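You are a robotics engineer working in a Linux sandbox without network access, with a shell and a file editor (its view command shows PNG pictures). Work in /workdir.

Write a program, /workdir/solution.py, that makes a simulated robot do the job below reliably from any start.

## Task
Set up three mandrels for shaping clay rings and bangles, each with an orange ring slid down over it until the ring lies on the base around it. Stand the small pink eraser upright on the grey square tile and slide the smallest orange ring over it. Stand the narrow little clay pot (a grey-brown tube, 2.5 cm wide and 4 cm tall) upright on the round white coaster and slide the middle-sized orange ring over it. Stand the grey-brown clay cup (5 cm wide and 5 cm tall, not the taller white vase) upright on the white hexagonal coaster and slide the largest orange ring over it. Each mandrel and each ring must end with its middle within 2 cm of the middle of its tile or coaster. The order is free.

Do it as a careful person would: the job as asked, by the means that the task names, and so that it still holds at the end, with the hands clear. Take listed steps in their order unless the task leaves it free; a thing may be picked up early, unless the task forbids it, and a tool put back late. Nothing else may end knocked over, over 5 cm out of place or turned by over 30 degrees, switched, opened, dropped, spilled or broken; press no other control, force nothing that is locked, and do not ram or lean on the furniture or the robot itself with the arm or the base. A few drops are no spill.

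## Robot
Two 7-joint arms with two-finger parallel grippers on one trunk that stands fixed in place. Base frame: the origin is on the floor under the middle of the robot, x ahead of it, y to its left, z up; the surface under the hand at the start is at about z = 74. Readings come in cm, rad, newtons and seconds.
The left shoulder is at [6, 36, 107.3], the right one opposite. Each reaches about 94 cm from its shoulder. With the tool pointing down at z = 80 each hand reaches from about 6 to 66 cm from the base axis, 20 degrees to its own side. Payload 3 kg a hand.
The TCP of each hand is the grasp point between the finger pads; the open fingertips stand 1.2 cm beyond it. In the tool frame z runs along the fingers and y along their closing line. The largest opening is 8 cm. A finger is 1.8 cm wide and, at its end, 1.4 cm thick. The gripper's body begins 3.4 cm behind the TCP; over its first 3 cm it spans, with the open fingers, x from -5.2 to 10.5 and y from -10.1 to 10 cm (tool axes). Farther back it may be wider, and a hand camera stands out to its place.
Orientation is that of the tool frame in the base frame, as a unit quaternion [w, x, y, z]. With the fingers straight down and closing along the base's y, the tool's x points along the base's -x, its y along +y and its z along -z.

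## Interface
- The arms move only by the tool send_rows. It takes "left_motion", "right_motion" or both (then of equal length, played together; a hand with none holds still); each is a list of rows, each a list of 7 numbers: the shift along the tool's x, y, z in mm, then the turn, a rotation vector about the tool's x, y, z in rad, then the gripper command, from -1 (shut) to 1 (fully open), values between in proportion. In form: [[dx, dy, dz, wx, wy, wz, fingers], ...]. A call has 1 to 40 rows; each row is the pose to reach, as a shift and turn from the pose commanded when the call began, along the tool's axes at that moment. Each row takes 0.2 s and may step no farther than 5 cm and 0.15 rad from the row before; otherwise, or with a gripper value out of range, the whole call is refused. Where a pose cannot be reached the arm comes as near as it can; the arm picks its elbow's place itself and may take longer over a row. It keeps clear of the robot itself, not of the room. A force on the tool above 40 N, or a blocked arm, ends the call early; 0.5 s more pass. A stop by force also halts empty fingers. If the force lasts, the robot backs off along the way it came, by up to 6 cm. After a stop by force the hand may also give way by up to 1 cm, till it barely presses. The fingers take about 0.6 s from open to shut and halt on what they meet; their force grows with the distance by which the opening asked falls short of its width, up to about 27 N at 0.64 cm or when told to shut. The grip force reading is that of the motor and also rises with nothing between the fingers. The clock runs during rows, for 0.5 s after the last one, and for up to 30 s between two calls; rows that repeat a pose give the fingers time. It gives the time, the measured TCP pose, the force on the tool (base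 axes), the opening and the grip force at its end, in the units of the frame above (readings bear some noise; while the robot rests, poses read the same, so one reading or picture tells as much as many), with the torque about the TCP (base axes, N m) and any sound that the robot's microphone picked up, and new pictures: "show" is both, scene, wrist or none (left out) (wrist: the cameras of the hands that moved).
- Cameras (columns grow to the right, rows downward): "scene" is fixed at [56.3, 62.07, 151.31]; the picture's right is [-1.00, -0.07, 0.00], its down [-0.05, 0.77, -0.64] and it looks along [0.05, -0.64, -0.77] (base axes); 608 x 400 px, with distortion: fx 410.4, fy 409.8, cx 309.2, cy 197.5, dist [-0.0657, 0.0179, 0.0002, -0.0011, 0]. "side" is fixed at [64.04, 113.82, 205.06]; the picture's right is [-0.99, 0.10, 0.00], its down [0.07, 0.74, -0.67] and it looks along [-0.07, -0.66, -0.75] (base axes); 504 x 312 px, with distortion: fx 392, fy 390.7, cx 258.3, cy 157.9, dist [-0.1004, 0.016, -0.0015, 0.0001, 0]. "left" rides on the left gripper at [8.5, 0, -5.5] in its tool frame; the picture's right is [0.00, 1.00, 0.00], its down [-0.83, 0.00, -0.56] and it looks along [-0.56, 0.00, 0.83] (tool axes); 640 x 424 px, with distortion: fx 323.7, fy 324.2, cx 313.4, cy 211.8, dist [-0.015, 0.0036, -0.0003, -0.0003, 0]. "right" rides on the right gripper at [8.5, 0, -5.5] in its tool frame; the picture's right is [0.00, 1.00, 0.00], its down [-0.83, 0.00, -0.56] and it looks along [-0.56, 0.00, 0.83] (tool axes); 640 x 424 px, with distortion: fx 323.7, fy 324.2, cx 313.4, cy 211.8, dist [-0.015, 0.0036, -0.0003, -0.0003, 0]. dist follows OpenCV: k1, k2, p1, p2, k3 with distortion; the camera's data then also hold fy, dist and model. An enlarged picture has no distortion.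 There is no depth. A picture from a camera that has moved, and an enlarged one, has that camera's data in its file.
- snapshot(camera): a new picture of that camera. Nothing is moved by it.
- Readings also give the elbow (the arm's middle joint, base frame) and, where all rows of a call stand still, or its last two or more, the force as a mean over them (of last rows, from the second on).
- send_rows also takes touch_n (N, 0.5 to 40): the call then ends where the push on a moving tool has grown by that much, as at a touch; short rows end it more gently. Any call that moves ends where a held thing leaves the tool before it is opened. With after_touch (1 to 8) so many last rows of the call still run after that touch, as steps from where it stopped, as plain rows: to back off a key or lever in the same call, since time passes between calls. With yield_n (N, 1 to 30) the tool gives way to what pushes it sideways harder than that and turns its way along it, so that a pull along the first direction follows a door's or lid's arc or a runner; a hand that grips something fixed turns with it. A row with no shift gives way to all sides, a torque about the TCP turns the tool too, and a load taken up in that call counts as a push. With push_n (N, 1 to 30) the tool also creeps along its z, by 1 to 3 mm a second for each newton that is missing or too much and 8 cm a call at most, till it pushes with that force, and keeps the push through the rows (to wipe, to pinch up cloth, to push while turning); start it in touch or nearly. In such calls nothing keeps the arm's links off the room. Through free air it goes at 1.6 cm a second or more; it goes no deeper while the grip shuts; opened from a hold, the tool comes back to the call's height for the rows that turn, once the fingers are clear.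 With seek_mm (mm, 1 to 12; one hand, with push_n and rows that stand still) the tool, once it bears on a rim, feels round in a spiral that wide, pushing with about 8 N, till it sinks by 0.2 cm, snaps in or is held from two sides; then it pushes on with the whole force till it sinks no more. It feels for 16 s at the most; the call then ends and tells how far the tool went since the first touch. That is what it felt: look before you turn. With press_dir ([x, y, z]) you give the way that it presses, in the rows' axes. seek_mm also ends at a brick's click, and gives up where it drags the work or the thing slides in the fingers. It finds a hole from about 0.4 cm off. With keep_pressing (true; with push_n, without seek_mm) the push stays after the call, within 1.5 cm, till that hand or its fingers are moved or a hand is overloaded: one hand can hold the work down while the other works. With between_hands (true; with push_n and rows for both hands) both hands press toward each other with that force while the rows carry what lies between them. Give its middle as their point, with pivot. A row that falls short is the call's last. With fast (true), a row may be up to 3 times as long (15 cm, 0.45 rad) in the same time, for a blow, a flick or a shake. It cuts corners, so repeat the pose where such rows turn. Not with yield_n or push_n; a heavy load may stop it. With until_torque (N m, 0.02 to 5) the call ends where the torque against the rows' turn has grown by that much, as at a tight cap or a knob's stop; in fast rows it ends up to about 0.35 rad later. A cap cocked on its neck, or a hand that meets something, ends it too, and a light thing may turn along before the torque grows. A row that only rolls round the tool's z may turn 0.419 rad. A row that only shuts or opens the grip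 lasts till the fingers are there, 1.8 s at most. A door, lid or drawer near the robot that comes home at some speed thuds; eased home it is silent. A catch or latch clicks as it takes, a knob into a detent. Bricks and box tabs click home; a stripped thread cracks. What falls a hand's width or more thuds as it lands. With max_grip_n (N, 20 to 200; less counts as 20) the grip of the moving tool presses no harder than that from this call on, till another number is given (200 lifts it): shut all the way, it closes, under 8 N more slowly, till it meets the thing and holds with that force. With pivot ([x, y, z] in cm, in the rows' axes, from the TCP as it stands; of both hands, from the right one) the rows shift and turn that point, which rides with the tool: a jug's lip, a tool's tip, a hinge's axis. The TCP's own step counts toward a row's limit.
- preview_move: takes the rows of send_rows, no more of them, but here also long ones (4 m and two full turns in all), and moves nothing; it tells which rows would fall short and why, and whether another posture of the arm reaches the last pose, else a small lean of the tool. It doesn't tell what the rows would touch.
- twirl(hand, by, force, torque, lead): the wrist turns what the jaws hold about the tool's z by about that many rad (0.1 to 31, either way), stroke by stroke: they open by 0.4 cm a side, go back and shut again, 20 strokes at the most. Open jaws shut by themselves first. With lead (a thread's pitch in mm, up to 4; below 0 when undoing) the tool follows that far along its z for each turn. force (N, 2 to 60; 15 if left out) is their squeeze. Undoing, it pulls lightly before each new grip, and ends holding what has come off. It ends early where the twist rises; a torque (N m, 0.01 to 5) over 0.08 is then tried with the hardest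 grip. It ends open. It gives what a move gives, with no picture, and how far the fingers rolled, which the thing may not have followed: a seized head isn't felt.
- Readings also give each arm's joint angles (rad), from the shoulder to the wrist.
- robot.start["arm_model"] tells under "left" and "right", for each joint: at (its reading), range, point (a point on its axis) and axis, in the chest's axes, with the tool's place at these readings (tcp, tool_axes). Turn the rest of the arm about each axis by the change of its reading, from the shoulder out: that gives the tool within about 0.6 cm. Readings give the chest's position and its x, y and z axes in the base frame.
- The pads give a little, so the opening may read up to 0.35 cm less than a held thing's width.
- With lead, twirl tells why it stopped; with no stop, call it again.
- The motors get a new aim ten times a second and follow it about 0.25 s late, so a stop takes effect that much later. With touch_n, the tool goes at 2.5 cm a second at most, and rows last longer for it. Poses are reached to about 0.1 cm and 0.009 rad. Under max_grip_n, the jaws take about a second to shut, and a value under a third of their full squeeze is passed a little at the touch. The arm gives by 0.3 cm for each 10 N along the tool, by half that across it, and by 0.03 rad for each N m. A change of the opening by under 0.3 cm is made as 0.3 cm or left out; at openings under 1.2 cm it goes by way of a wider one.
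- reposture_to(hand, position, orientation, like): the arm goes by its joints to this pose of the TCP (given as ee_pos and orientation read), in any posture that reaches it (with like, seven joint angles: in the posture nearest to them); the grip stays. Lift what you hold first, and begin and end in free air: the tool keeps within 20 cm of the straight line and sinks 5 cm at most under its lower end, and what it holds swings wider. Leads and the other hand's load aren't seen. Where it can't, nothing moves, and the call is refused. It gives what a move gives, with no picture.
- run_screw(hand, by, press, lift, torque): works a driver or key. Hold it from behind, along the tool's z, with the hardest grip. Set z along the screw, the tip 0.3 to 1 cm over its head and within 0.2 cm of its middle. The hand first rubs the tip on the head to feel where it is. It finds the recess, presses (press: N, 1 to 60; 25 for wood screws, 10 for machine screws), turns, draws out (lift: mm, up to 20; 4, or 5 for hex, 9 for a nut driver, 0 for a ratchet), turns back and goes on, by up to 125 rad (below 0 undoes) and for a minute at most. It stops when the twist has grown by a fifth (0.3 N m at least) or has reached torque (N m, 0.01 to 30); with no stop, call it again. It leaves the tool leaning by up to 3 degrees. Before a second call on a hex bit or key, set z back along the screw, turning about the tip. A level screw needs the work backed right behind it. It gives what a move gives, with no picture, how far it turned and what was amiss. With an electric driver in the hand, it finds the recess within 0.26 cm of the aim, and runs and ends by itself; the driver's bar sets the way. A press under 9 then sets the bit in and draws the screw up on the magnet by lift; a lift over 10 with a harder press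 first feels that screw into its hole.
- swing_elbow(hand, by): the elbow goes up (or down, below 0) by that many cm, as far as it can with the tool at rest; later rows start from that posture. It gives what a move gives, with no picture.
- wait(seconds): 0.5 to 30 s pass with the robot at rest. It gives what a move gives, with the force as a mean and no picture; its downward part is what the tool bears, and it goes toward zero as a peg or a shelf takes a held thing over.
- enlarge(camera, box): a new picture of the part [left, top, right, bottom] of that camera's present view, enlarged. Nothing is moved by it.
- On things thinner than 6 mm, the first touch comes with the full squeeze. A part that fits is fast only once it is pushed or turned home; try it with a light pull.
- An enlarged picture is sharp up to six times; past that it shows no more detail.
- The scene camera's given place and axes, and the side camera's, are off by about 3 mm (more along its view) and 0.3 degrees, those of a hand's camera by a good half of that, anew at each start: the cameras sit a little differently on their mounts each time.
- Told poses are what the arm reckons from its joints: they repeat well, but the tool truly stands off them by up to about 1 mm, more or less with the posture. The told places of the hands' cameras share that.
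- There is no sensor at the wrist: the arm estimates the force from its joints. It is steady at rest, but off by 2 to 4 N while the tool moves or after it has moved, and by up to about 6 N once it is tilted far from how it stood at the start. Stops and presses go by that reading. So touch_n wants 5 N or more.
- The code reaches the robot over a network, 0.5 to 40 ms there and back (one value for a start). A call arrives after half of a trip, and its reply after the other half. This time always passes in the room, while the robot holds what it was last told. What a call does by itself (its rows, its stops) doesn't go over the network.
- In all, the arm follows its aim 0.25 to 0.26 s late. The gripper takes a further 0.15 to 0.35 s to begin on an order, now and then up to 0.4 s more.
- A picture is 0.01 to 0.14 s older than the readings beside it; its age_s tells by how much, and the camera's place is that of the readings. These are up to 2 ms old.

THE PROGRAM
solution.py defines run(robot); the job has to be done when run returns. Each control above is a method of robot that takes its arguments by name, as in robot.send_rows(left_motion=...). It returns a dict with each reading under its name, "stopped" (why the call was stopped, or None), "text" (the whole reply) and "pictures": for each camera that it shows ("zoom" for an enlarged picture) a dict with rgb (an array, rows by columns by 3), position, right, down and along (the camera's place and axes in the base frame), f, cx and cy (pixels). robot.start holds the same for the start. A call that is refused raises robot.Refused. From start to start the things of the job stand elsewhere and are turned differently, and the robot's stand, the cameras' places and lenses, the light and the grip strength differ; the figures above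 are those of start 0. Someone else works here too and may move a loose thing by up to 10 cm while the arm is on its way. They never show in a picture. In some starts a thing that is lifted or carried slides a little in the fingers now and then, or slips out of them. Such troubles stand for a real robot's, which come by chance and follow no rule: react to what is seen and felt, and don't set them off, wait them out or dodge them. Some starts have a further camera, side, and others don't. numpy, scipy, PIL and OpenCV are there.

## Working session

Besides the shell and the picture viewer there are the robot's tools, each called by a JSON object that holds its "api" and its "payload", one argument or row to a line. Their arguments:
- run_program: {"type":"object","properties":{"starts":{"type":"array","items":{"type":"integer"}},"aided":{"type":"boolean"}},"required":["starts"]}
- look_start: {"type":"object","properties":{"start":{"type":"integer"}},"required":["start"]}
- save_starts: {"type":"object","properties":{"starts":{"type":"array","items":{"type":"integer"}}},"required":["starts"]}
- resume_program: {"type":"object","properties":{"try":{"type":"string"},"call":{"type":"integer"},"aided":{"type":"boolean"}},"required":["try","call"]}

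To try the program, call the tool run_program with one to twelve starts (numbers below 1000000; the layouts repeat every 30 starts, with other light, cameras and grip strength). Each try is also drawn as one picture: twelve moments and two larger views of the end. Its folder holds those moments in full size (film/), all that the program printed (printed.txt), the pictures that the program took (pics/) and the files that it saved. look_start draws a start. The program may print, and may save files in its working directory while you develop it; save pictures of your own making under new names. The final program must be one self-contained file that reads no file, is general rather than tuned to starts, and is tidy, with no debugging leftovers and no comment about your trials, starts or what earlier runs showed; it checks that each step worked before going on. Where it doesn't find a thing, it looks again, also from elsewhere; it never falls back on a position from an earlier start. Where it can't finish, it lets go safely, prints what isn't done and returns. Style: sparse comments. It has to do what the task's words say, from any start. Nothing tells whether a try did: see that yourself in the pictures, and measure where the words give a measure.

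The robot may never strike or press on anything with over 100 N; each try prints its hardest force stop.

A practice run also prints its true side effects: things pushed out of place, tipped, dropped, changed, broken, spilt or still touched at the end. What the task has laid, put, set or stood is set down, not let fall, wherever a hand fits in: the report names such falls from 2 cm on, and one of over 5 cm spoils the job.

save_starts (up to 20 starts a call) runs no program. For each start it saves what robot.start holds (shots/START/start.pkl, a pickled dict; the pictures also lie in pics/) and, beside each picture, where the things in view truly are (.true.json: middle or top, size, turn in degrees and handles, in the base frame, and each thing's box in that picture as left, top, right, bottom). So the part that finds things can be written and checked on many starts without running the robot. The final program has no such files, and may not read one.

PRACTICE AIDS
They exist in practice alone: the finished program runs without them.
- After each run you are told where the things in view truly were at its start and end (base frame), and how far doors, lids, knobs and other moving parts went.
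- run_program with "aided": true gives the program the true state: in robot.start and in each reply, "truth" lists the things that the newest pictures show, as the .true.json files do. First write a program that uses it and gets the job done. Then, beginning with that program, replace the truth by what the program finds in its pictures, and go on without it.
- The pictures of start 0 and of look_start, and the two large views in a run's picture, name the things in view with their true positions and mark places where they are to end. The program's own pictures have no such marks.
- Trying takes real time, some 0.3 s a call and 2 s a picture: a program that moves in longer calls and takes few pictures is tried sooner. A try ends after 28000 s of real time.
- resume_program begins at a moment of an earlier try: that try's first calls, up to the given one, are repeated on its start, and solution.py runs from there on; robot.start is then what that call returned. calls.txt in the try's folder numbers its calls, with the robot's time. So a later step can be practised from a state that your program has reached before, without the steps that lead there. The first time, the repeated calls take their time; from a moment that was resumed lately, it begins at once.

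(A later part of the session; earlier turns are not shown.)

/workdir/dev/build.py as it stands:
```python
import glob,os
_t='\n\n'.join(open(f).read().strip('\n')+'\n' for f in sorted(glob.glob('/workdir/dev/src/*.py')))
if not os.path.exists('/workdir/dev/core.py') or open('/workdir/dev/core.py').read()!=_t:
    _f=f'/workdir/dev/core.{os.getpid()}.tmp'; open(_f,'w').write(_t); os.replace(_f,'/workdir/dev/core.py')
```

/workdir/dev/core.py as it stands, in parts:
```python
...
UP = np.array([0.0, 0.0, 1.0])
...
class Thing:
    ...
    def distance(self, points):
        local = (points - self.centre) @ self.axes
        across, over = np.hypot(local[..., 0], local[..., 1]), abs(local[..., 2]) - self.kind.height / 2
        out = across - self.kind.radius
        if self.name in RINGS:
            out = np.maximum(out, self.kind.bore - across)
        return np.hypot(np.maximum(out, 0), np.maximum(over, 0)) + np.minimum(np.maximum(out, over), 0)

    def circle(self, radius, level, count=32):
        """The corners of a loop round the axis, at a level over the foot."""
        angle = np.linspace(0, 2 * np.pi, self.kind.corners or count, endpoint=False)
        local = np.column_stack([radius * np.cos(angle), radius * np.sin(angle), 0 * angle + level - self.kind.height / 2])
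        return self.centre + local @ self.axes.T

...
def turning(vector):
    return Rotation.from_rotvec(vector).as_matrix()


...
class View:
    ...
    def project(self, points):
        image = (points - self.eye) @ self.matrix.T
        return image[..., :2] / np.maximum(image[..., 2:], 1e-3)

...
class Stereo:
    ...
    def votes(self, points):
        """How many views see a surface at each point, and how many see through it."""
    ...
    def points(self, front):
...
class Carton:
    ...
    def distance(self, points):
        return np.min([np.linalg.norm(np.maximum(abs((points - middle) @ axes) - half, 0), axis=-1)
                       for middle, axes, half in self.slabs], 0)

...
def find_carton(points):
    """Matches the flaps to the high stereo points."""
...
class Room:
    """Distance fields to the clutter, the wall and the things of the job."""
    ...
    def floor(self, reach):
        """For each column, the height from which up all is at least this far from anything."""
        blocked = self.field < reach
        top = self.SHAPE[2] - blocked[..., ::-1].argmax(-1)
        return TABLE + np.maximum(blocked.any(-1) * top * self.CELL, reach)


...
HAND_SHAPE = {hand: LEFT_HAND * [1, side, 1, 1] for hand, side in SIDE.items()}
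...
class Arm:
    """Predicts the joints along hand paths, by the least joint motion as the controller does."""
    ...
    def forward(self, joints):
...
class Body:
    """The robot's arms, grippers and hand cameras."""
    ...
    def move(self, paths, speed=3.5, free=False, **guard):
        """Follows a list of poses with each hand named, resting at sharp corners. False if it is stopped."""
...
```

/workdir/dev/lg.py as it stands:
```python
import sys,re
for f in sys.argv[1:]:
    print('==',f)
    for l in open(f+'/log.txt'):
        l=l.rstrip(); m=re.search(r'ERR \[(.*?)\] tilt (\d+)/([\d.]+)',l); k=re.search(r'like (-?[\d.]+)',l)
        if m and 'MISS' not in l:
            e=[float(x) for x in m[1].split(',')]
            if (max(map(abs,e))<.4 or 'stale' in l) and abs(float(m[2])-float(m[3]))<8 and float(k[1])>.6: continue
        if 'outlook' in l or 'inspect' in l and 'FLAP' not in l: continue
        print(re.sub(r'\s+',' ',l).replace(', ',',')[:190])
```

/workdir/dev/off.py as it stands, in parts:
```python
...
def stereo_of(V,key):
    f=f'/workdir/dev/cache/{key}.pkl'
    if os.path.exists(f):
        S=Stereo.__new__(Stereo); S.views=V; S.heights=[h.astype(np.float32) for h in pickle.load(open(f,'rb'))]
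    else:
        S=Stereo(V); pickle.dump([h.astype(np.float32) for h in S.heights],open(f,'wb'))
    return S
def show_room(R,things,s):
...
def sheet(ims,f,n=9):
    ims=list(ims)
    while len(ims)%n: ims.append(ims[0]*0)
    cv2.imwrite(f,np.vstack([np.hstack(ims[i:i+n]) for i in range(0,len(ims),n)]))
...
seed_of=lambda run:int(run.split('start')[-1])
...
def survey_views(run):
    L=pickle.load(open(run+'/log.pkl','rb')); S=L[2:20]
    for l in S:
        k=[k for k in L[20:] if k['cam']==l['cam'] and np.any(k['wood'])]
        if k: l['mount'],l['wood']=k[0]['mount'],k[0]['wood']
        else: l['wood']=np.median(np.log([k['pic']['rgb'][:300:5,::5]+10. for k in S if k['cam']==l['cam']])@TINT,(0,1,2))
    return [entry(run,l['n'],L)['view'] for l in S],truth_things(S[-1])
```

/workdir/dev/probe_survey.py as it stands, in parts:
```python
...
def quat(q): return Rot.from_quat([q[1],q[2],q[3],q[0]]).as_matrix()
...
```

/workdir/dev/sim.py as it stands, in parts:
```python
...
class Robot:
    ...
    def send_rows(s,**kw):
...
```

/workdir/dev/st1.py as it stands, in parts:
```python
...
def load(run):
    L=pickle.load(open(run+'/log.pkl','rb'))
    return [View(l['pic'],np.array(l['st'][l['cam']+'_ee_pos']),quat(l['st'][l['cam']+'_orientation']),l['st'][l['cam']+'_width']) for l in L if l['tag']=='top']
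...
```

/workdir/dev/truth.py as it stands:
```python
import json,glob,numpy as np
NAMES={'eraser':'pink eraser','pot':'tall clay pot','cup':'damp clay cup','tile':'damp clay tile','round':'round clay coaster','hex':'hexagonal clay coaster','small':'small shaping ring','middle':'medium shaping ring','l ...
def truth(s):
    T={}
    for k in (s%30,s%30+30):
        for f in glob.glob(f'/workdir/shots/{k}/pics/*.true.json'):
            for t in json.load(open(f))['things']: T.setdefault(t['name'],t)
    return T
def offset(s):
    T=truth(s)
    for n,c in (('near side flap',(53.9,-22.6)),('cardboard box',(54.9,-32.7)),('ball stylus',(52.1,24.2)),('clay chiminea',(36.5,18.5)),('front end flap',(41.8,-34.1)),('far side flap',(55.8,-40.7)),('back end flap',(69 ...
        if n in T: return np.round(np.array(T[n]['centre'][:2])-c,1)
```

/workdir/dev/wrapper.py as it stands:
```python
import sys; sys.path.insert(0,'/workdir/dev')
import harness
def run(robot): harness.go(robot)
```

```bash
cd /workdir && python3 dev/lg.py runs/017_start308 runs/017_start311 runs/017_start317 runs/017_start325
```

```text
== runs/017_start308
[0 0s] > survey
[31 26s] untwist left -> None
[32 28s] untwist right -> None
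[39 37s] > pick pot left [38.94,20.48,77.19,-30.0,12.0] aside 0 cost 1.3
[42 72s] untwist left -> None
[48 80s] > put goal(round,None,[0.0,0.0]) left [53.03,10.6,77.96,-40.0,11.7] aside 0 cost 0.2
[55 90s] send_rows put {'touch_n': 9} stopped in row 3 (left hand): the force on the tool changed by as much as was asked; the commanded pose now lies on the row's line,as far along as the t
[59 93s] > pick cup left [30.97,-0.82,78.05,-40.0,0.0] aside 0 cost 0.3
[66 109s] > put goal(hex,None,[0.0,0.0]) left [62.9,10.18,78.89,-40.0,-0.65] aside 0 cost 0.0
[67 110s] send_rows put {} stopped in row 4 (left hand): the held thing left the tool; the commanded pose is now the measured one
[67 110s] PRINT Trying again: the hand was stopped on its way.
[67 110s] > look_round [33.79,-0.69,80.6,-39.77,0.15]
[74 116s] > pick cup left [30.61,-0.48,78.05,-40.0,0.0] aside 0 cost 0.7
[80 132s] > put goal(hex,None,[0.0,0.0]) left [62.89,10.08,78.93,40.0,-1.19] aside 0 cost 0.3
[93 148s] > pick large left [63.99,36.83,76.1,20.0,0.0] aside 0 cost 0.8
[101 166s] > put goal(hex,cup,[0.0,0.0]) left [62.97,9.9,76.88,40.0,0.04] aside 0 cost 0.3
[111 182s] send_rows put {'touch_n': 9} stopped in row 8 (left hand): the force on the tool changed by as much as was asked; the commanded pose now lies on the row's line,as far along as the
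[115 185s] > pick eraser left [53.61,-8.93,75.84,-80.0,-34.0] aside 3 cost 21.1
[119 197s] untwist left -> None
[121 200s] untwist left -> None
[126 208s] > put goal(tile,None,[0.0,0.0]) left [60.89,-2.09,76.64,-70.0,-25.89] aside 0 cost 3.3
[128 211s] untwist left -> None
[134 218s] send_rows put {'touch_n': 9} stopped in row 3 (left hand): the force on the tool changed by as much as was asked; the commanded pose now lies on the row's line,as far along as the
[138 221s] > pick small left [64.55,17.91,75.85,-50.0,-9.0] aside 0 cost 1.5
[145 232s] > put goal(tile,eraser,[0.0,0.0]) left [61.03,-2.3,76.54,-70.0,-8.3] aside 0 cost 0.8
[153 244s] send_rows put {'touch_n': 9} stopped in row 5 (left hand): the force on the tool changed by as much as was asked; the commanded pose now lies on the row's line,as far along as the
[157 248s] > pick middle right [65.8,27.83,75.79,210.0,34.0] aside 6 cost 32.3
[159 254s] untwist left -> None
[163 261s] untwist left -> None
[167 268s] untwist right -> None
[175 284s] > put goal(round,pot,[0.0,0.0]) right [52.73,10.66,76.38,130.0,33.48] aside 0 cost 2.1
[184 297s] send_rows put {'touch_n': 9} stopped in row 7 (right hand): the force on the tool changed by as much as was asked; the commanded pose now lies on the row's line,as far along as th
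[196 311s] > leave
[201 321s] untwist right -> None
[202 322s] END
== runs/017_start311
[0 0s] > survey
[37 36s] > pick pot left [41.09,6.96,77.2,-30.0,0.0] aside 0 cost 0.2
[41 73s] untwist left -> None
[47 81s] > put goal(round,None,[0.0,0.0]) left [54.44,0.76,77.94,-40.0,-0.08] aside 0 cost 0.0
[54 90s] send_rows put {'touch_n': 9} stopped in row 3 (left hand): the force on the tool changed by as much as was asked; the commanded pose now lies on the row's line,as far along as the t
[58 93s] > pick middle left [63.82,18.73,75.85,-40.0,0.0] aside 0 cost 0.5
[65 110s] > put goal(round,pot,[0.0,0.0]) left [54.13,0.86,76.58,-40.0,0.03] aside 0 cost 0.0
[73 121s] send_rows put {'touch_n': 9} stopped in row 6 (left hand): the force on the tool changed by as much as was asked; the commanded pose now lies on the row's line,as far along as the 
[77 124s] > pick cup left [31.07,-10.99,78.05,-40.0,0.0] aside 0 cost 0.2
[84 143s] > put goal(hex,None,[0.0,0.0]) left [63.05,0.05,78.91,-40.0,-0.09] aside 0 cost 0.0
[97 158s] > pick large left [63.99,26.85,76.1,-40.0,0.0] aside 0 cost 0.4
[104 176s] > put goal(hex,cup,[0.0,0.0]) left [62.87,0.12,76.81,-50.0,0.13] aside 0 cost 0.2
[116 192s] > pick eraser left [59.14,-19.62,75.84,-90.0,-34.0] aside 6 cost 70.9
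[118 202s] untwist left -> None
[120 204s] untwist left -> None
[124 211s] FLAP near side flap 78.0 76.4 pick ('left',[59.12,-19.69,75.87],[0.508,1.058,0.358,1.449,0.51,0.333,-1.403])
[125 213s] > put goal(None,None,[43.1,-7.5]) left [43.13,-7.37,75.94,-90.0,-30.13] aside 0 cost 2.3
[127 217s] untwist left -> None
[129 220s] untwist left -> None
[134 225s] send_rows put {'touch_n': 9} stopped in row 3 (left hand): the force on the tool changed by as much as was asked; the commanded pose now lies on the row's line,as far along as the
[135 225s] load [0.23,-0.03,0.65] up -34 w 1.44 like 0.53 ERR [-0.07,-0.09,-0.03] tilt 4/4
[138 228s] > pick eraser right [43.26,-7.47,75.84,40.0,34.0] aside 0 cost 2.2
[147 250s] untwist right -> None
[153 260s] > put goal(tile,None,[-0.78,0.78]) right [66.11,-14.62,76.7,130.0,38.33] aside 5 cost 4.9
[161 272s] send_rows put {'touch_n': 9} stopped in row 3 (right hand): the force on the tool changed by as much as was asked; the commanded pose now lies on the row's line,as far along as th
[165 275s] > pick small right [65.02,7.19,75.79,120.0,34.0] aside 0 cost 4.6
[172 289s] > put goal(tile,eraser,[0.0,0.0]) right [66.09,-14.64,76.34,120.0,35.85] aside 3 cost 9.2
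[180 301s] send_rows put {'touch_n': 9} stopped in row 5 (right hand): the force on the tool changed by as much as was asked; the commanded pose now lies on the row's line,as far along as th
[193 318s] find hex 1 None MISS like 0.00 ERR [-0.03,-0.03,0.05] tilt 0/0
[193 318s] > leave
[198 328s] END
== runs/017_start317
[0 0s] > survey
[37 32s] > pick pot left [48.84,9.99,77.2,-10.0,0.0] aside 0 cost 0.1
[40 67s] untwist left -> None
[47 78s] > put goal(round,None,[0.0,0.0]) left [58.06,0.67,77.92,-40.0,0.15] aside 0 cost 0.0
[58 89s] > pick middle left [69.35,18.1,75.85,-30.0,0.0] aside 0 cost 0.5
[65 106s] > put goal(round,pot,[0.0,0.0]) left [57.55,0.59,76.6,-40.0,0.02] aside 0 cost 0.0
[73 117s] send_rows put {'touch_n': 9} stopped in row 6 (left hand): the force on the tool changed by as much as was asked; the commanded pose now lies on the row's line,as far along as the 
[77 120s] > pick cup left [39.86,-30.73,78.03,-30.0,-17.0] aside 3 cost 11.0
[83 138s] load [0.32,0.07,1.56] up -17 w 4.73 like 0.59 ERR [-0.09,0.08,-0.15] tilt 0/0
[84 140s] > put goal(hex,None,[0.0,0.0]) left [68.19,2.39,78.79,-40.0,-17.0] aside 0 cost 0.4
[90 149s] load [0.32,0.07,1.56] up -17 w 4.73 like 0.41 ERR [-0.09,0.07,-0.15] tilt 0/1
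[98 158s] > pick large left [69.05,26.94,76.1,-10.0,0.0] aside 0 cost 0.5
[105 175s] > put goal(hex,cup,[0.0,0.0]) left [68.33,2.13,76.86,-40.0,0.55] aside 0 cost 0.1
[113 187s] send_rows put {'touch_n': 9} stopped in row 7 (left hand): the force on the tool changed by as much as was asked; the commanded pose now lies on the row's line,as far along as the
[117 190s] > pick eraser left [55.15,-19.9,75.84,-100.0,-34.0] aside 5 cost 62.6
[119 199s] untwist left -> None
[121 202s] untwist left -> None
[123 208s] send_rows pick {'touch_n': 9} stopped in row 14 (left hand): the force on the tool changed by as much as was asked; the commanded pose now lies on the row's line,as far along as t
[123 208s] PRINT Trying again: the hand met something on its way down.
[124 210s] > look_round [55.25,-20.05,75.84,-100.0,-34.0]
[126 213s] untwist left -> None
[128 215s] FLAP near side flap 78.0 79.5 look_round ('left',[52.23,-20.09,96.95],[0.956,0.658,-0.101,1.374,0.061,1.114,-0.728])
[133 219s] > pick eraser left [55.18,-20.04,75.84,-100.0,-34.0] aside 5 cost 78.2
[139 236s] FLAP near side flap 79.5 87.3 pick ('left',[55.23,-19.94,75.84],[0.595,0.988,0.271,1.511,0.733,0.435,-1.676])
[140 238s] > put goal(tile,None,[0.0,1.1]) left [66.36,-14.27,76.54,-70.0,-34.6] aside 0 cost 3.1
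[143 241s] FLAP near side flap 87.3 77.1 put ('left',[66.41,-14.2,81.14],[0.623,0.937,0.105,1.466,0.813,0.305,-1.285])
[143 241s] find tile 1 tile@[66.39,-15.75,74.35] like 0.50 ERR [-0.01,0.05,0.05] tilt 0/0
[147 247s] send_rows put {'touch_n': 9} stopped in row 3 (left hand): the force on the tool changed by as much as was asked; the commanded pose now lies on the row's line,as far along as the
[151 250s] > pick small left [68.07,9.91,75.79,-100.0,-34.0] aside 0 cost 4.2
[157 261s] load [0.46,0.04,0.73] up -38 w 3.31 like 0.60 ERR [0.05,0.23,-0.06] tilt 4/0
[158 263s] > put goal(tile,eraser,[0.0,0.0]) left [66.51,-14.85,76.56,-80.0,-38.22] aside 0 cost 5.0
[167 275s] send_rows put {'touch_n': 9} stopped in row 5 (left hand): the force on the tool changed by as much as was asked; the commanded pose now lies on the row's line,as far along as the
[179 289s] > leave
[182 297s] untwist left -> None
[184 301s] untwist left -> None
[185 302s] END
== runs/017_start325
[0 0s] > survey
[37 33s] > pick pot left [45.23,14.64,77.2,-30.0,0.0] aside 0 cost 0.4
[41 70s] untwist left -> None
[47 78s] > put goal(round,None,[0.0,0.0]) left [58.11,5.58,77.64,-40.0,3.55] aside 0 cost 0.0
[54 86s] send_rows put {'touch_n': 9} stopped in row 3 (left hand): the force on the tool changed by as much as was asked; the commanded pose now lies on the row's line,as far along as the t
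[58 89s] > pick middle left [71.77,21.65,75.85,-10.0,0.0] aside 0 cost 0.7
[65 106s] > put goal(round,pot,[0.0,0.0]) left [57.93,5.6,76.55,-40.0,-0.44] aside 0 cost 0.0
[73 117s] send_rows put {'touch_n': 9} stopped in row 6 (left hand): the force on the tool changed by as much as was asked; the commanded pose now lies on the row's line,as far along as the 
[77 121s] > pick cup left [35.47,-25.24,78.05,-20.0,0.0] aside 0 cost 5.0
[85 141s] > put goal(hex,None,[0.0,0.0]) left [67.05,5.02,78.72,-40.0,0.34] aside 0 cost 0.0
[95 155s] send_rows put {'touch_n': 9} stopped in row 3 (left hand): the force on the tool changed by as much as was asked; the commanded pose now lies on the row's line,as far along as the 
[99 158s] > pick large left [68.95,31.99,76.1,0.0,0.0] aside 0 cost 0.5
[106 176s] > put goal(hex,cup,[0.0,0.0]) left [67.28,4.86,76.95,-40.0,0.14] aside 0 cost 0.0
[110 182s] load [0.23,0.04,1.24] up 2 w 6.3 like 0.35 ERR [-0.08,0.29,-0.06] tilt 2/0
[112 184s] load [0.2,0.03,1.13] up -1 w 6.3 like 0.59 ERR [-0.09,0.19,0.12] tilt 1/0
[118 193s] > pick eraser right [72.58,-10.38,75.84,130.0,34.0] aside 5 cost 30.6
[132 225s] > put goal(None,None,[47.6,-3.0]) right [47.72,-2.86,75.92,40.0,29.95] aside 0 cost 2.1
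[141 234s] load [-0.26,-0.01,0.78] up 35 w 1.4 like 0.55 ERR [-0.02,0.12,-0.13] tilt 4/4
[144 238s] > pick eraser left [47.64,-2.72,75.84,-90.0,-34.0] aside 0 cost 2.6
[156 263s] load [0.27,0.03,0.69] up -34 w 1.43 like 0.45 ERR [0.06,-0.06,-0.1] tilt 0/0
[157 264s] > put goal(tile,None,[0.0,1.1]) left [63.78,-11.79,76.62,-80.0,-34.13] aside 3 cost 5.9
[160 268s] find tile 1 tile@[63.95,-13.09,74.35] like 0.48 ERR [0.05,0.21,0.05] tilt 0/0
[168 278s] > pick small right [68.87,-4.39,75.85,-50.0,0.0] aside 0 cost 1.3
[171 289s] untwist left -> None
[175 295s] untwist left -> None
[184 311s] > put goal(None,None,[47.6,-3.0]) right [47.66,-3.0,75.91,40.0,0.1] aside 0 cost 0.2
[189 319s] untwist right -> None
[194 324s] send_rows put {'touch_n': 9} stopped in row 3 (right hand): the force on the tool changed by as much as was asked; the commanded pose now lies on the row's line,as far along as th
[198 327s] > pick small left [47.63,-2.81,75.79,-90.0,-34.0] aside 0 cost 2.8
[210 351s] load [0.13,0.08,0.69] up -34 w 3.29 like 0.30 ERR [0.12,-0.2,0.08] tilt 0/2
[211 353s] > put goal(tile,eraser,[0.0,0.0]) left [63.84,-11.61,76.44,-80.0,-38.13] aside 3 cost 13.5
[214 356s] load [0.21,0.06,0.8] up -34 w 3.29 like 0.37 ERR [0.09,-0.1,-0.03] tilt 5/2
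[216 360s] load [0.21,0.06,0.8] up -34 w 3.29 like 0.45 ERR [0.13,-0.12,-0.04] tilt 4/2
[218 363s] send_rows put {'touch_n': 9} stopped in row 5 (left hand): the force on the tool changed by as much as was asked; the commanded pose now lies on the row's line,as far along as the
[231 379s] > leave
[234 386s] untwist left -> None
[236 391s] END
```

```bash
cd /workdir && cat > dev/t_room.py <<'E'
from off import *
ims=[]
for run in sys.argv[1:]:
    run='runs/'+run; V,T=survey_views(run); s=seed_of(run); S=stereo_of(V,'r'+run[5:]); E=70+offset(s)[0]; P=S.points(E-44); c=find_carton(P)
    print(run,'carton',c.slabs[0][0][:2]-offset(s),np.degrees(np.arctan2(c.slabs[0][1][1,0],c.slabs[0][1][0,0])))
    R=Room(E,S,P,c,T.values()); ims.append(show_room(R,T,s))
sheet(ims,'dev/m1.png',2)
E
python3 dev/t_room.py 017_start308 017_start317 017_start311 017_start325; ls runs/017_start317/film runs/017_start317/pics | head -80
```

```text
runs/017_start308 carton [ 54.94 -32.62] 5.442414401898417
runs/017_start317 carton [ 54.94 -32.39] 7.51323476829769
runs/017_start311 carton [ 54.84 -32.64] 7.0800329308893515
runs/017_start325 carton [ 54.86 -32.57] 6.480694944033035
runs/017_start317/film:
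00_0s.png
01_17s.png
02_29s.png
03_76s.png
04_97s.png
05_117s.png
06_136s.png
07_166s.png
08_198s.png
09_240s.png
10_268s.png
11_302s.png

runs/017_start317/pics:
000_left.json
000_left.png
000_right.json
000_right.png
000_scene.json
000_scene.png
000_side.json
000_side.png
002_left.json
002_left.png
003_right.json
003_right.png
005_left.json
005_left.png
006_right.json
006_right.png
009_left.json
009_left.png
010_right.json
010_right.png
012_left.json
012_left.png
013_right.json
013_right.png
015_left.json
015_left.png
016_right.json
016_right.png
018_left.json
018_left.png
019_right.json
019_right.png
028_left.json
028_left.png
029_right.json
029_right.png
031_left.json
031_left.png
032_right.json
032_right.png
035_left.json
035_left.png
036_right.json
036_right.png
050_left.json
050_left.png
054_left.json
054_left.png
058_left.json
058_left.png
061_left.json
061_left.png
064_left.json
064_left.png
068_left.json
068_left.png
072_left.json
072_left.png
076_left.json
076_left.png
082_left.json
082_left.png
084_left.json
084_left.png
088_left.json
```

View /workdir/dev/m1.png

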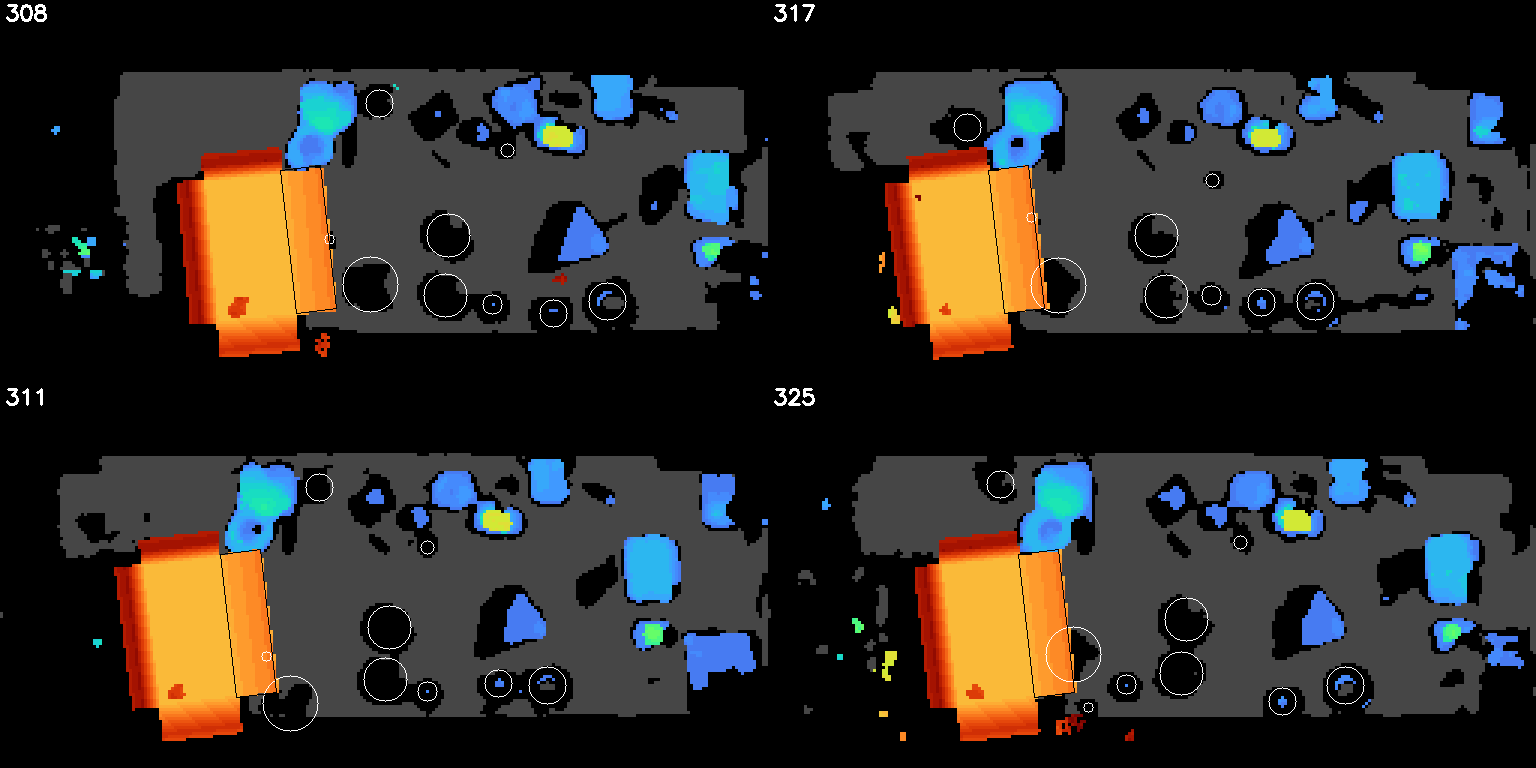

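```bash
cd /workdir && sed -n '136,141p' runs/017_start317/calls.txt | cut -c1-200; cat > solution.py <<'E'
import cv2,numpy as np,pickle
def run(robot):
    out={}
    for c in('scene','side'):
        if c not in robot.start['pictures'] and c=='side':
            try: robot.snapshot(camera=c)
            except Exception: continue
        p=robot.snapshot(camera=c)['pictures'][c]
        d=np.array([56,-16,86])-p['position']; u=p['cx']+p['f']*(d@p['right'])/(d@p['along']); v=p['cy']+p['f']*(d@p['down'])/(d@p['along']); r=p['f']*22/(d@p['along'])
        out[c]=robot.enlarge(camera=c,box=[int(u-r),int(max(v-r,0)),int(u+r),int(v+r)])['pictures']['zoom']
    r=robot.send_rows(right_motion=[[0,0,0,0,0,0,1]])
    import sys; sys.path.insert(0,'/workdir/dev'); import core
    robot.start['pictures']=pickle.load(open('/workdir/shots/17/start.pkl','rb'))['pictures']; robot.start['arm_model']=pickle.load(open('/workdir/shots/17/start.pkl','rb'))['arm_model']
    b=core.Body(robot)
    b.move({'right':[[40,-50,108,0,0],[30,-30,100,180,70]]}); out['r1']=robot.snapshot(camera='right')['pictures']['right']
    out['st']={k:v for k,v in b.state.items() if k.startswith('left')}
    pickle.dump(out,open('o.pkl','wb'))
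E
```

```text
136 229.0 s snapshot
137 234.8 s send_rows
138 235.9 s send_rows
139 235.9 s snapshot
140 238.2 s send_rows
141 240.1 s send_rows
```

{"api": "resume_program", "payload": {
  "try": "017_start317",
  "call": 139
}}

```text
start 317: the program crashed; ended at 243 s after 8 calls; force stops 0; side effects: pink cap is still touched; picture: runs/018_start317/film.png
truly, at the start (base frame, cm): pink eraser middle [55.1, -20.2, 75.2], turned 57.0 degrees; damp clay tile middle [66.4, -15.8, 74.3], turned 146.0 degrees; small shaping ring middle [68.0, 9.7, 75.0], turned 20.0 degrees; tall clay pot middle [48.9, 9.9, 76.1], turned -6.0 degrees; round clay coaster middle [58.0, 0.5, 74.3], turned -90.0 degrees; medium shaping ring middle [69.3, 18.1, 75.0], turned -130.0 degrees; damp clay cup middle [40.0, -30.9, 76.5], turned 157.0 degrees; hexagonal clay coaster middle [68.3, 2.2, 74.3], turned -3.0 degrees; large shaping ring middle [69.0, 27.0, 75.0], turned -90.0 degrees; near side flap middle [58.9, -22.6, 87.1], turned to 78.0 degrees (shut -90.0, open 78.0); back end flap middle [74.2, -31.0, 88.3], turned to 48.0 degrees (shut -90.0, open 48.0); far side flap middle [60.8, -40.7, 89.4], turned to 26.0 degrees (shut -90.0, open 26.0); front end flap middle [46.8, -34.1, 89.2], turned to 22.0 degrees (shut -90.0, open 22.0); packing paper middle [68.7, -34.2, 81.2], its own corners [[68.0, -28.4, 74.4], [66.1, -37.9, 74.4], [66.1, -38.0, 85.9], [68.5, -28.2, 86.8]], 11% lying open; cardboard box middle [59.9, -32.7, 80.2], turned -84.0 degrees; clay pack middle [61.1, -32.5, 77.4], turned -83.0 degrees
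truly, at the end (base frame, cm): pink eraser middle [55.1, -20.3, 75.3], turned 57.0 degrees; damp clay tile middle [66.4, -15.8, 74.3], turned 146.0 degrees; small shaping ring middle [68.0, 9.7, 75.0], turned 20.0 degrees; tall clay pot middle [57.5, 0.6, 76.7], turned -35.0 degrees; round clay coaster middle [58.0, 0.5, 74.3], turned -90.0 degrees; medium shaping ring middle [57.5, 0.5, 75.7], turned -140.0 degrees; damp clay cup middle [68.3, 2.1, 77.2], turned 148.0 degrees; hexagonal clay coaster middle [68.3, 2.2, 74.3], turned -3.0 degrees; large shaping ring middle [68.2, 2.1, 75.7], turned -120.0 degrees; yellow slip cup middle [43.5, -22.1, 75.6], turned -90.0 degrees; near side flap middle [59.0, -22.7, 86.7], turned to 84.9 degrees (shut -90.0, open 78.0); clay pack middle [52.9, -33.6, 77.4], turned -85.0 degrees; cardboard box middle [59.9, -32.9, 80.2], turned -84.0 degrees; clay pack middle [61.1, -32.7, 77.4], turned -83.0 degrees; green clay shaper middle [41.1, -15.8, 74.5], turned -4.0 degrees; steel pottery rib middle [47.5, -3.9, 74.1], turned -90.0 degrees
truly, parts that move: near side flap turns from -90 (shut) to 78 (open) degrees: 78 at the start, 78 to 87.3 on the way, 84.9 at the end; back end flap turns from -90 (shut) to 48 (open) degrees: 48 at the start, 48 to 48 on the way, 48 at the end; far side flap turns from -90 (shut) to 26 (open) degrees: 26 at the start, 26 to 26 on the way, 26 at the end; front end flap turns from -90 (shut) to 22 (open) degrees: 22 at the start, 22 to 22 on the way, 22 at the end
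Traceback (most recent call last):
  File "solution.py", line 15, in run
    b.move({'right':[[40,-50,108,0,0],[30,-30,100,180,70]]}); out['r1']=robot.snapshot(camera='right')['pictures']['right']
    ~~~~~~^^^^^^^^^^^^^^^^^^^^^^^^^^^^^^^^^^^^^^^^^^^^^^^^^^
  File "/workdir/dev/core.py", line 808, in move
    raise Trouble('an arm fell short')
core.Trouble: an arm fell short
```

```bash
cd /workdir && cp dev/wrapper.py solution.py; ls runs/018_start317/pics; python3 - <<'E'
import cv2,glob,numpy as np
ims=[cv2.resize(cv2.imread(f),(700,700)) for f in sorted(glob.glob('/workdir/runs/018_start317/pics/*zoom*.png'))]
cv2.imwrite('/workdir/dev/m1.png',np.hstack(ims))
E
```

```text
164_left.json
164_left.png
165_scene.json
165_scene.png
166_zoom.json
166_zoom.png
167_side.json
167_side.png
168_side.json
168_side.png
169_zoom.json
169_zoom.png
```

View /workdir/dev/m1.png

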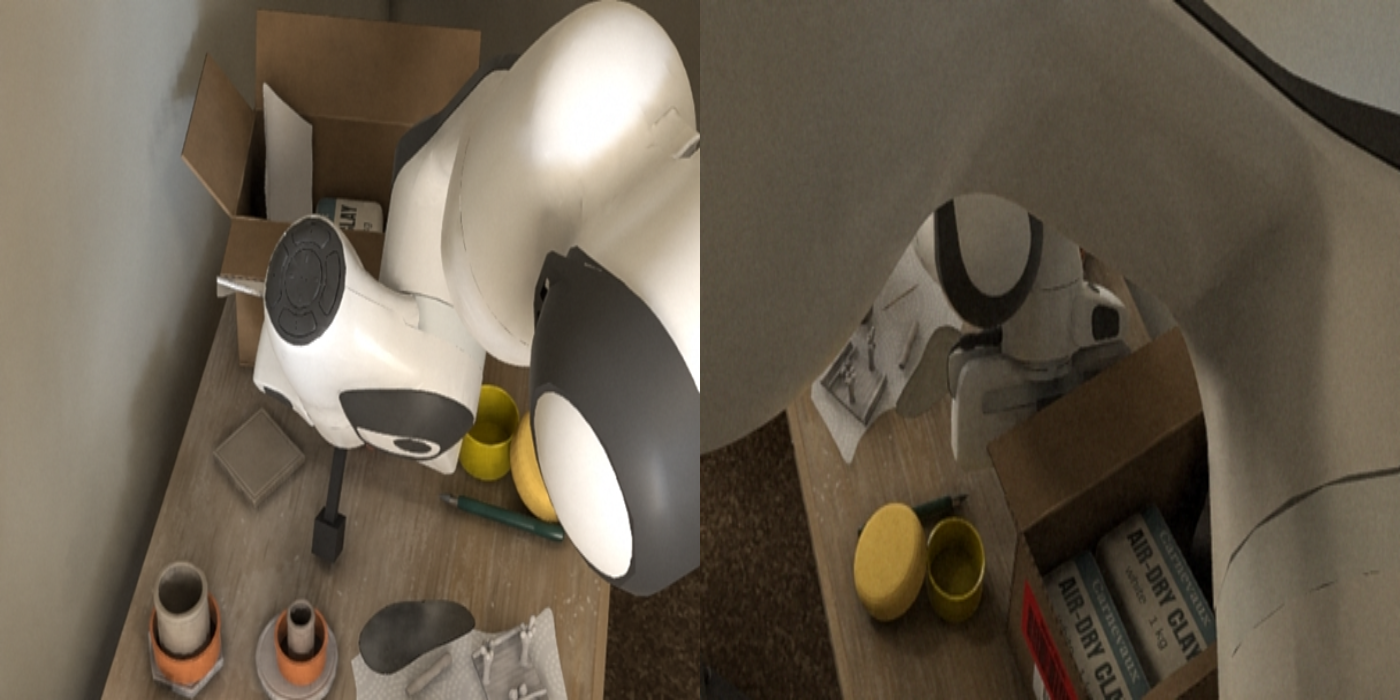

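```bash
cd /workdir && cat dev/probe_flap.py | head -50; cat > dev/t_flap.py <<'E'
from off import *
def tip(s,ang,shift=(0,0)):
    o=np.r_[np.array([54.9,-32.7])+offset(s)+shift,74]; R=turning(np.radians(6.1)*UP); a=np.radians(ang)
    return o+np.array([[x,6.65+6.75*np.sin(a),12.4+6.75*np.cos(a)] for x in np.linspace(-12,12,25)])@R.T
for run,n,ang,sh in (('017_start317',139,87.3,(0,-.2)),('017_start317',123,79.5,(0,0)),('017_start311',124,76.4,(0,0)),('017_start308',124,78,(0,0))):
    M=pickle.load(open(f'runs/{run}/moves.pkl','rb')); s=seed_of(run); st=[m for m in M if m[0]==n][0][3]; o=np.array(st['left_ee_pos']); a=quat(st['left_orientation'])
    P=(tip(s,ang,sh)-o)@a; H=HAND_SHAPE['left']; d=np.linalg.norm(P[:,None]-H[:,:3],axis=-1)-H[:,3]; i,j=np.unravel_index(d.argmin(),d.shape)
    S=pickle.load(open(f'shots/{s%30}/start.pkl','rb')); A=Arm(S['arm_model']['left'],np.array(S['chest position']),np.array(S['chest axes'])); piv=A.forward(np.array([st['left_joint angles']]))[2][0]
    print(run,n,o,st['left_force'],st['left_torque'],'gap',d.min().round(2),H[j],'\n tips',P[::4].round(1).tolist(),'\n wrist',(piv[4]-o)@a,np.linalg.norm(tip(s,ang)-piv[4],axis=1).min())
E
python3 dev/t_flap.py
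```

```text
import sys,os,re; sys.path.insert(0,'/workdir/dev')
from core import *
from truth import offset
def run(robot):
    seed=int(re.findall(r'start(\d+)',os.getcwd())[0]); f=open('log.txt','w')
    b=Body(robot); h='left'
    last=[dict(now=78.0,pivot=list(np.array([54.1,-26.0,86.4])+np.r_[offset(seed),0]))]
    def flap():
        T=robot.snapshot(camera='scene')['truth']
        T=[t for t in T if t['name']=='near side flap']
        if T: last[0]=T[0]
        else: print('unseen',file=f)
        return last[0]
    b.move({'right':[[36,-66,110,0,0]]})
    F=flap(); piv=np.array(F['pivot']); a=np.array([.994,.106,0]); n=np.array([-.106,.994,0])
    def edge(F,s):
        t=np.radians(F['now']); return np.array(F['pivot'])+a*s+6.75*(n*np.sin(t)+UP*np.cos(t))
    yaw,tilt,s={8:(-83.9,0,-3),68:(-83.9,-30,-3),38:(-83.9,0,-15)}[seed]
    b.asked[h]=2
    b.move({h:[[*(edge(F,s)+n*16+UP*10),yaw,tilt]]})
    for z in (-4,-6,-8.5,-9.3,-10.2):
        if seed==38 and z>-8: continue
        F=flap(); E=edge(F,s); R=tool_axes(np.array([0,0,0,yaw,tilt])); sg=-1 if seed==96 else 1
        x0=-7.5 if sg>0 else 13
        P=lambda x:np.r_[E-R@[x0,0,z]+(n*(x0-x)*sg),yaw,tilt]
        b.move({h:[shifted(P(x0),n*3),P(x0)]},1.5); F=flap(); f0=np.array(b.state[h+'_force']); out=[]
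        for d in np.arange(.3,5,.3):
            b.move({h:[shifted(P(x0),-n*d)]},.5); G=flap(); df=np.array(b.state[h+'_force'])-f0
            o,A=b.tool(h); t=(E-o)@A
            if G['now']!=F['now'] or G['pivot']!=F['pivot'] or abs(df[1])>5:
                print(seed,'z',z,'contact at',t.round(2),F['now'],G['now'],G['pivot'],df.round(1),file=f,flush=True); break
        else: print(seed,'z',z,'none',t.round(2),file=f,flush=True)
        b.move({h:[shifted(P(x0),n*3)]},1.5)
017_start317 139 [ 55.23 -19.94  75.84] [0.3, 2.6, -0.1] [-0.38, -0.04, 0.07] gap 1.31 [-4.7  1.  -7.8  0.5] 
 tips [[-8.2, -8.4, -7.6], [-7.2, -4.5, -8.2], [-6.3, -0.7, -8.8], [-5.4, 3.2, -9.5], [-4.5, 7.0, -10.1], [-3.6, 10.8, -10.7], [-2.7, 14.7, -11.3]] 
 wrist [ -0.97  -8.76 -20.71] 14.412681773227677
017_start317 123 [ 55.36 -19.57  76.69] [-0.2, 0.7, -0.1] [-0.21, -0.12, 0.12] gap 1.42 [-4.7  1.  -7.8  0.5] 
 tips [[-8.4, -8.5, -7.5], [-7.5, -4.7, -8.1], [-6.6, -0.8, -8.7], [-5.7, 3.0, -9.4], [-4.8, 6.9, -10.0], [-3.9, 10.7, -10.6], [-3.0, 14.6, -11.3]] 
 wrist [  0.71  -8.84 -20.69] 15.578855963858377
017_start311 124 [ 59.12 -19.69  75.87] [0.1, -0.8, 1.0] [0.18, 0.05, 0.06] gap 2.03 [ -3.81   0.81 -11.5    0.5 ] 
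 tips [[-7.9, -17.5, -9.4], [-7.5, -13.5, -9.7], [-7.1, -9.5, -9.9], [-6.7, -5.6, -10.1], [-6.4, -1.6, -10.3], [-6.0, 2.4, -10.6], [-5.6, 6.4, -10.8]] 
 wrist [  1.46  -8.78 -20.63] 13.589073835129952
017_start308 124 [53.6  -9.07 75.81] [0.0, 0.8, 0.1] [0.08, 0.1, -0.19] gap 2.51 [-4.7 -1.  -7.8  0.5] 
 tips [[-6.3, -12.2, -10.1], [-6.6, -8.2, -10.0], [-6.8, -4.2, -9.9], [-7.0, -0.2, -9.7], [-7.3, 3.8, -9.6], [-7.5, 7.7, -9.4], [-7.7, 11.7, -9.3]] 
 wrist [ -0.75  -8.74 -20.67] 12.117182366019678
```

```bash
cd /workdir && cat > dev/t_ph.py <<'E'
from off import *
for run in sys.argv[1:]:
    run='runs/'+run; V,T=survey_views(run); s=seed_of(run); S=stereo_of(V,'r'+run[5:]); E=70+offset(s)[0]; P=S.points(E-44); c=find_carton(P)
    a,t=S.votes(P); q=P-np.r_[offset(s),74]
    m=(q[:,2]>7)&(q[:,0]>52)&(q[:,0]<73)&(q[:,1]<38)&(q[:,1]>-50)&(c.distance(P)>3)
    ch=(q[:,2]>7)&(np.hypot(q[:,0]-36.5,q[:,1]-18.5)<4)
    print(run,'phantom',np.bincount(a[m]),'x',np.percentile(q[m&(a>2),0],[10,50,90]) if (m&(a>2)).any() else '','chim',np.bincount(a[ch]))
E
python3 dev/t_ph.py 017_start308 017_start317 017_start311 017_start325 014_start31 014_start34 014_start35 014_start40
```

```text
runs/017_start308 phantom [  0   0  58 316  82 654] x [64.11 65.48 71.04] chim [   0    0    0   89  243  282 1538]
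runs/017_start317 phantom [  0   0 200 149] x [56.45 65.53 72.16] chim [  0   0   0 386 208 650 904 312 152]
runs/017_start311 phantom [  0   0  32 543] x [64.18 65.22 65.85] chim [   0    0    0   66   73  190  374  776 1100]
runs/017_start325 phantom [  0   0 420 350 441] x [64.89 65.56 71.58] chim [   0    0    0   68  128  456 1188  724]
runs/014_start31 phantom [  0   0 204 575  10] x [60.07 65.18 71.64] chim [   0    0    0   54   34  203  260  569 1842]
runs/014_start34 phantom [  0   0 251 431 337] x [65.09 69.47 72.52] chim [   0    0    0   47  109  304  852 1316]
runs/014_start35 phantom [  0   0  36 523] x [64.18 65.17 65.89] chim [   0    0   24  148   82  249  328  858 1213]
runs/014_start40 phantom [  0   0  17 258] x [64.59 65.28 65.86] chim [   0    0    0   51   29  159  195  486 1802]
```

```bash
cd /workdir && cat > dev/t_ph.py <<'E'
from off import *
ims=[]
for run in sys.argv[1:]:
    run='runs/'+run; V,T=survey_views(run); s=seed_of(run); S=stereo_of(V,'r'+run[5:]); E=70+offset(s)[0]; P=S.points(E-44); c=find_carton(P)
    a,t=S.votes(P); q=P-np.r_[offset(s),74]
    m=(q[:,2]>7)&(q[:,0]>44)&(q[:,0]<73)&(q[:,1]<38)&(q[:,1]>-25)&(c.distance(P)>3)
    cell=np.floor(q[m]/4).astype(int); u,inv,cnt=np.unique(cell,axis=0,return_inverse=True,return_counts=True)
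    for i in np.argsort(-cnt)[:3]:
        if cnt[i]<25: break
        k=inv==i; p=P[m][k].mean(0); print(run,q[m][k].mean(0),cnt[i],'agree',a[m][k].mean().round(1),'through',t[m][k].mean().round(1))
        if cnt[i]>150 and len(ims)<18:
          n=0
          for j,(v,h) in enumerate(zip(V,S.heights)):
            x,y=v.project(p)
            if 0<x<638 and 0<y<420 and abs(h[int(y/2),int(x/2)]-p[2])<1 and n<6:
                im=v.rgb[...,::-1].copy(); cv2.circle(im,(int(x),int(y)),15,(0,0,255),2); cv2.putText(im,f'{s} {j}',(10,40),0,1.3,(0,255,255),2); ims.append(cv2.resize(im,(256,170))); n+=1
sheet(ims,'dev/m1.png',6)
E
python3 dev/t_ph.py 017_start308 017_start317 017_start311 017_start325 014_start31 014_start34 014_start35 014_start40
```

```text
runs/017_start308 [ 70.96 -20.66  16.48] 58 agree 2.8 through 0.5
runs/017_start308 [60.31 19.19 17.84] 56 agree 3.0 through 2.0
runs/017_start308 [ 70.93 -19.79  15.74] 55 agree 3.0 through 1.0
runs/017_start325 [ 70.21 -18.1   18.07] 199 agree 2.9 through 0.9
runs/017_start325 [72.57 -8.9  17.56] 72 agree 2.8 through 0.3
runs/017_start325 [ 70.77 -20.71  15.38] 49 agree 2.0 through 0.0
runs/014_start31 [ 72.42 -22.82  11.31] 35 agree 2.0 through 0.0
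runs/014_start31 [ 72.86 -18.66  19.65] 27 agree 2.0 through 0.0
runs/014_start34 [ 70.5  -18.5   15.47] 201 agree 2.7 through 0.3
runs/014_start34 [ 70.44 -17.5   16.93] 80 agree 2.8 through 0.7
runs/014_start34 [ 72.42 -14.4   15.39] 69 agree 3.0 through 0.4
runs/014_start35 [ 71.79 -13.7   19.53] 32 agree 3.0 through 1.0
```

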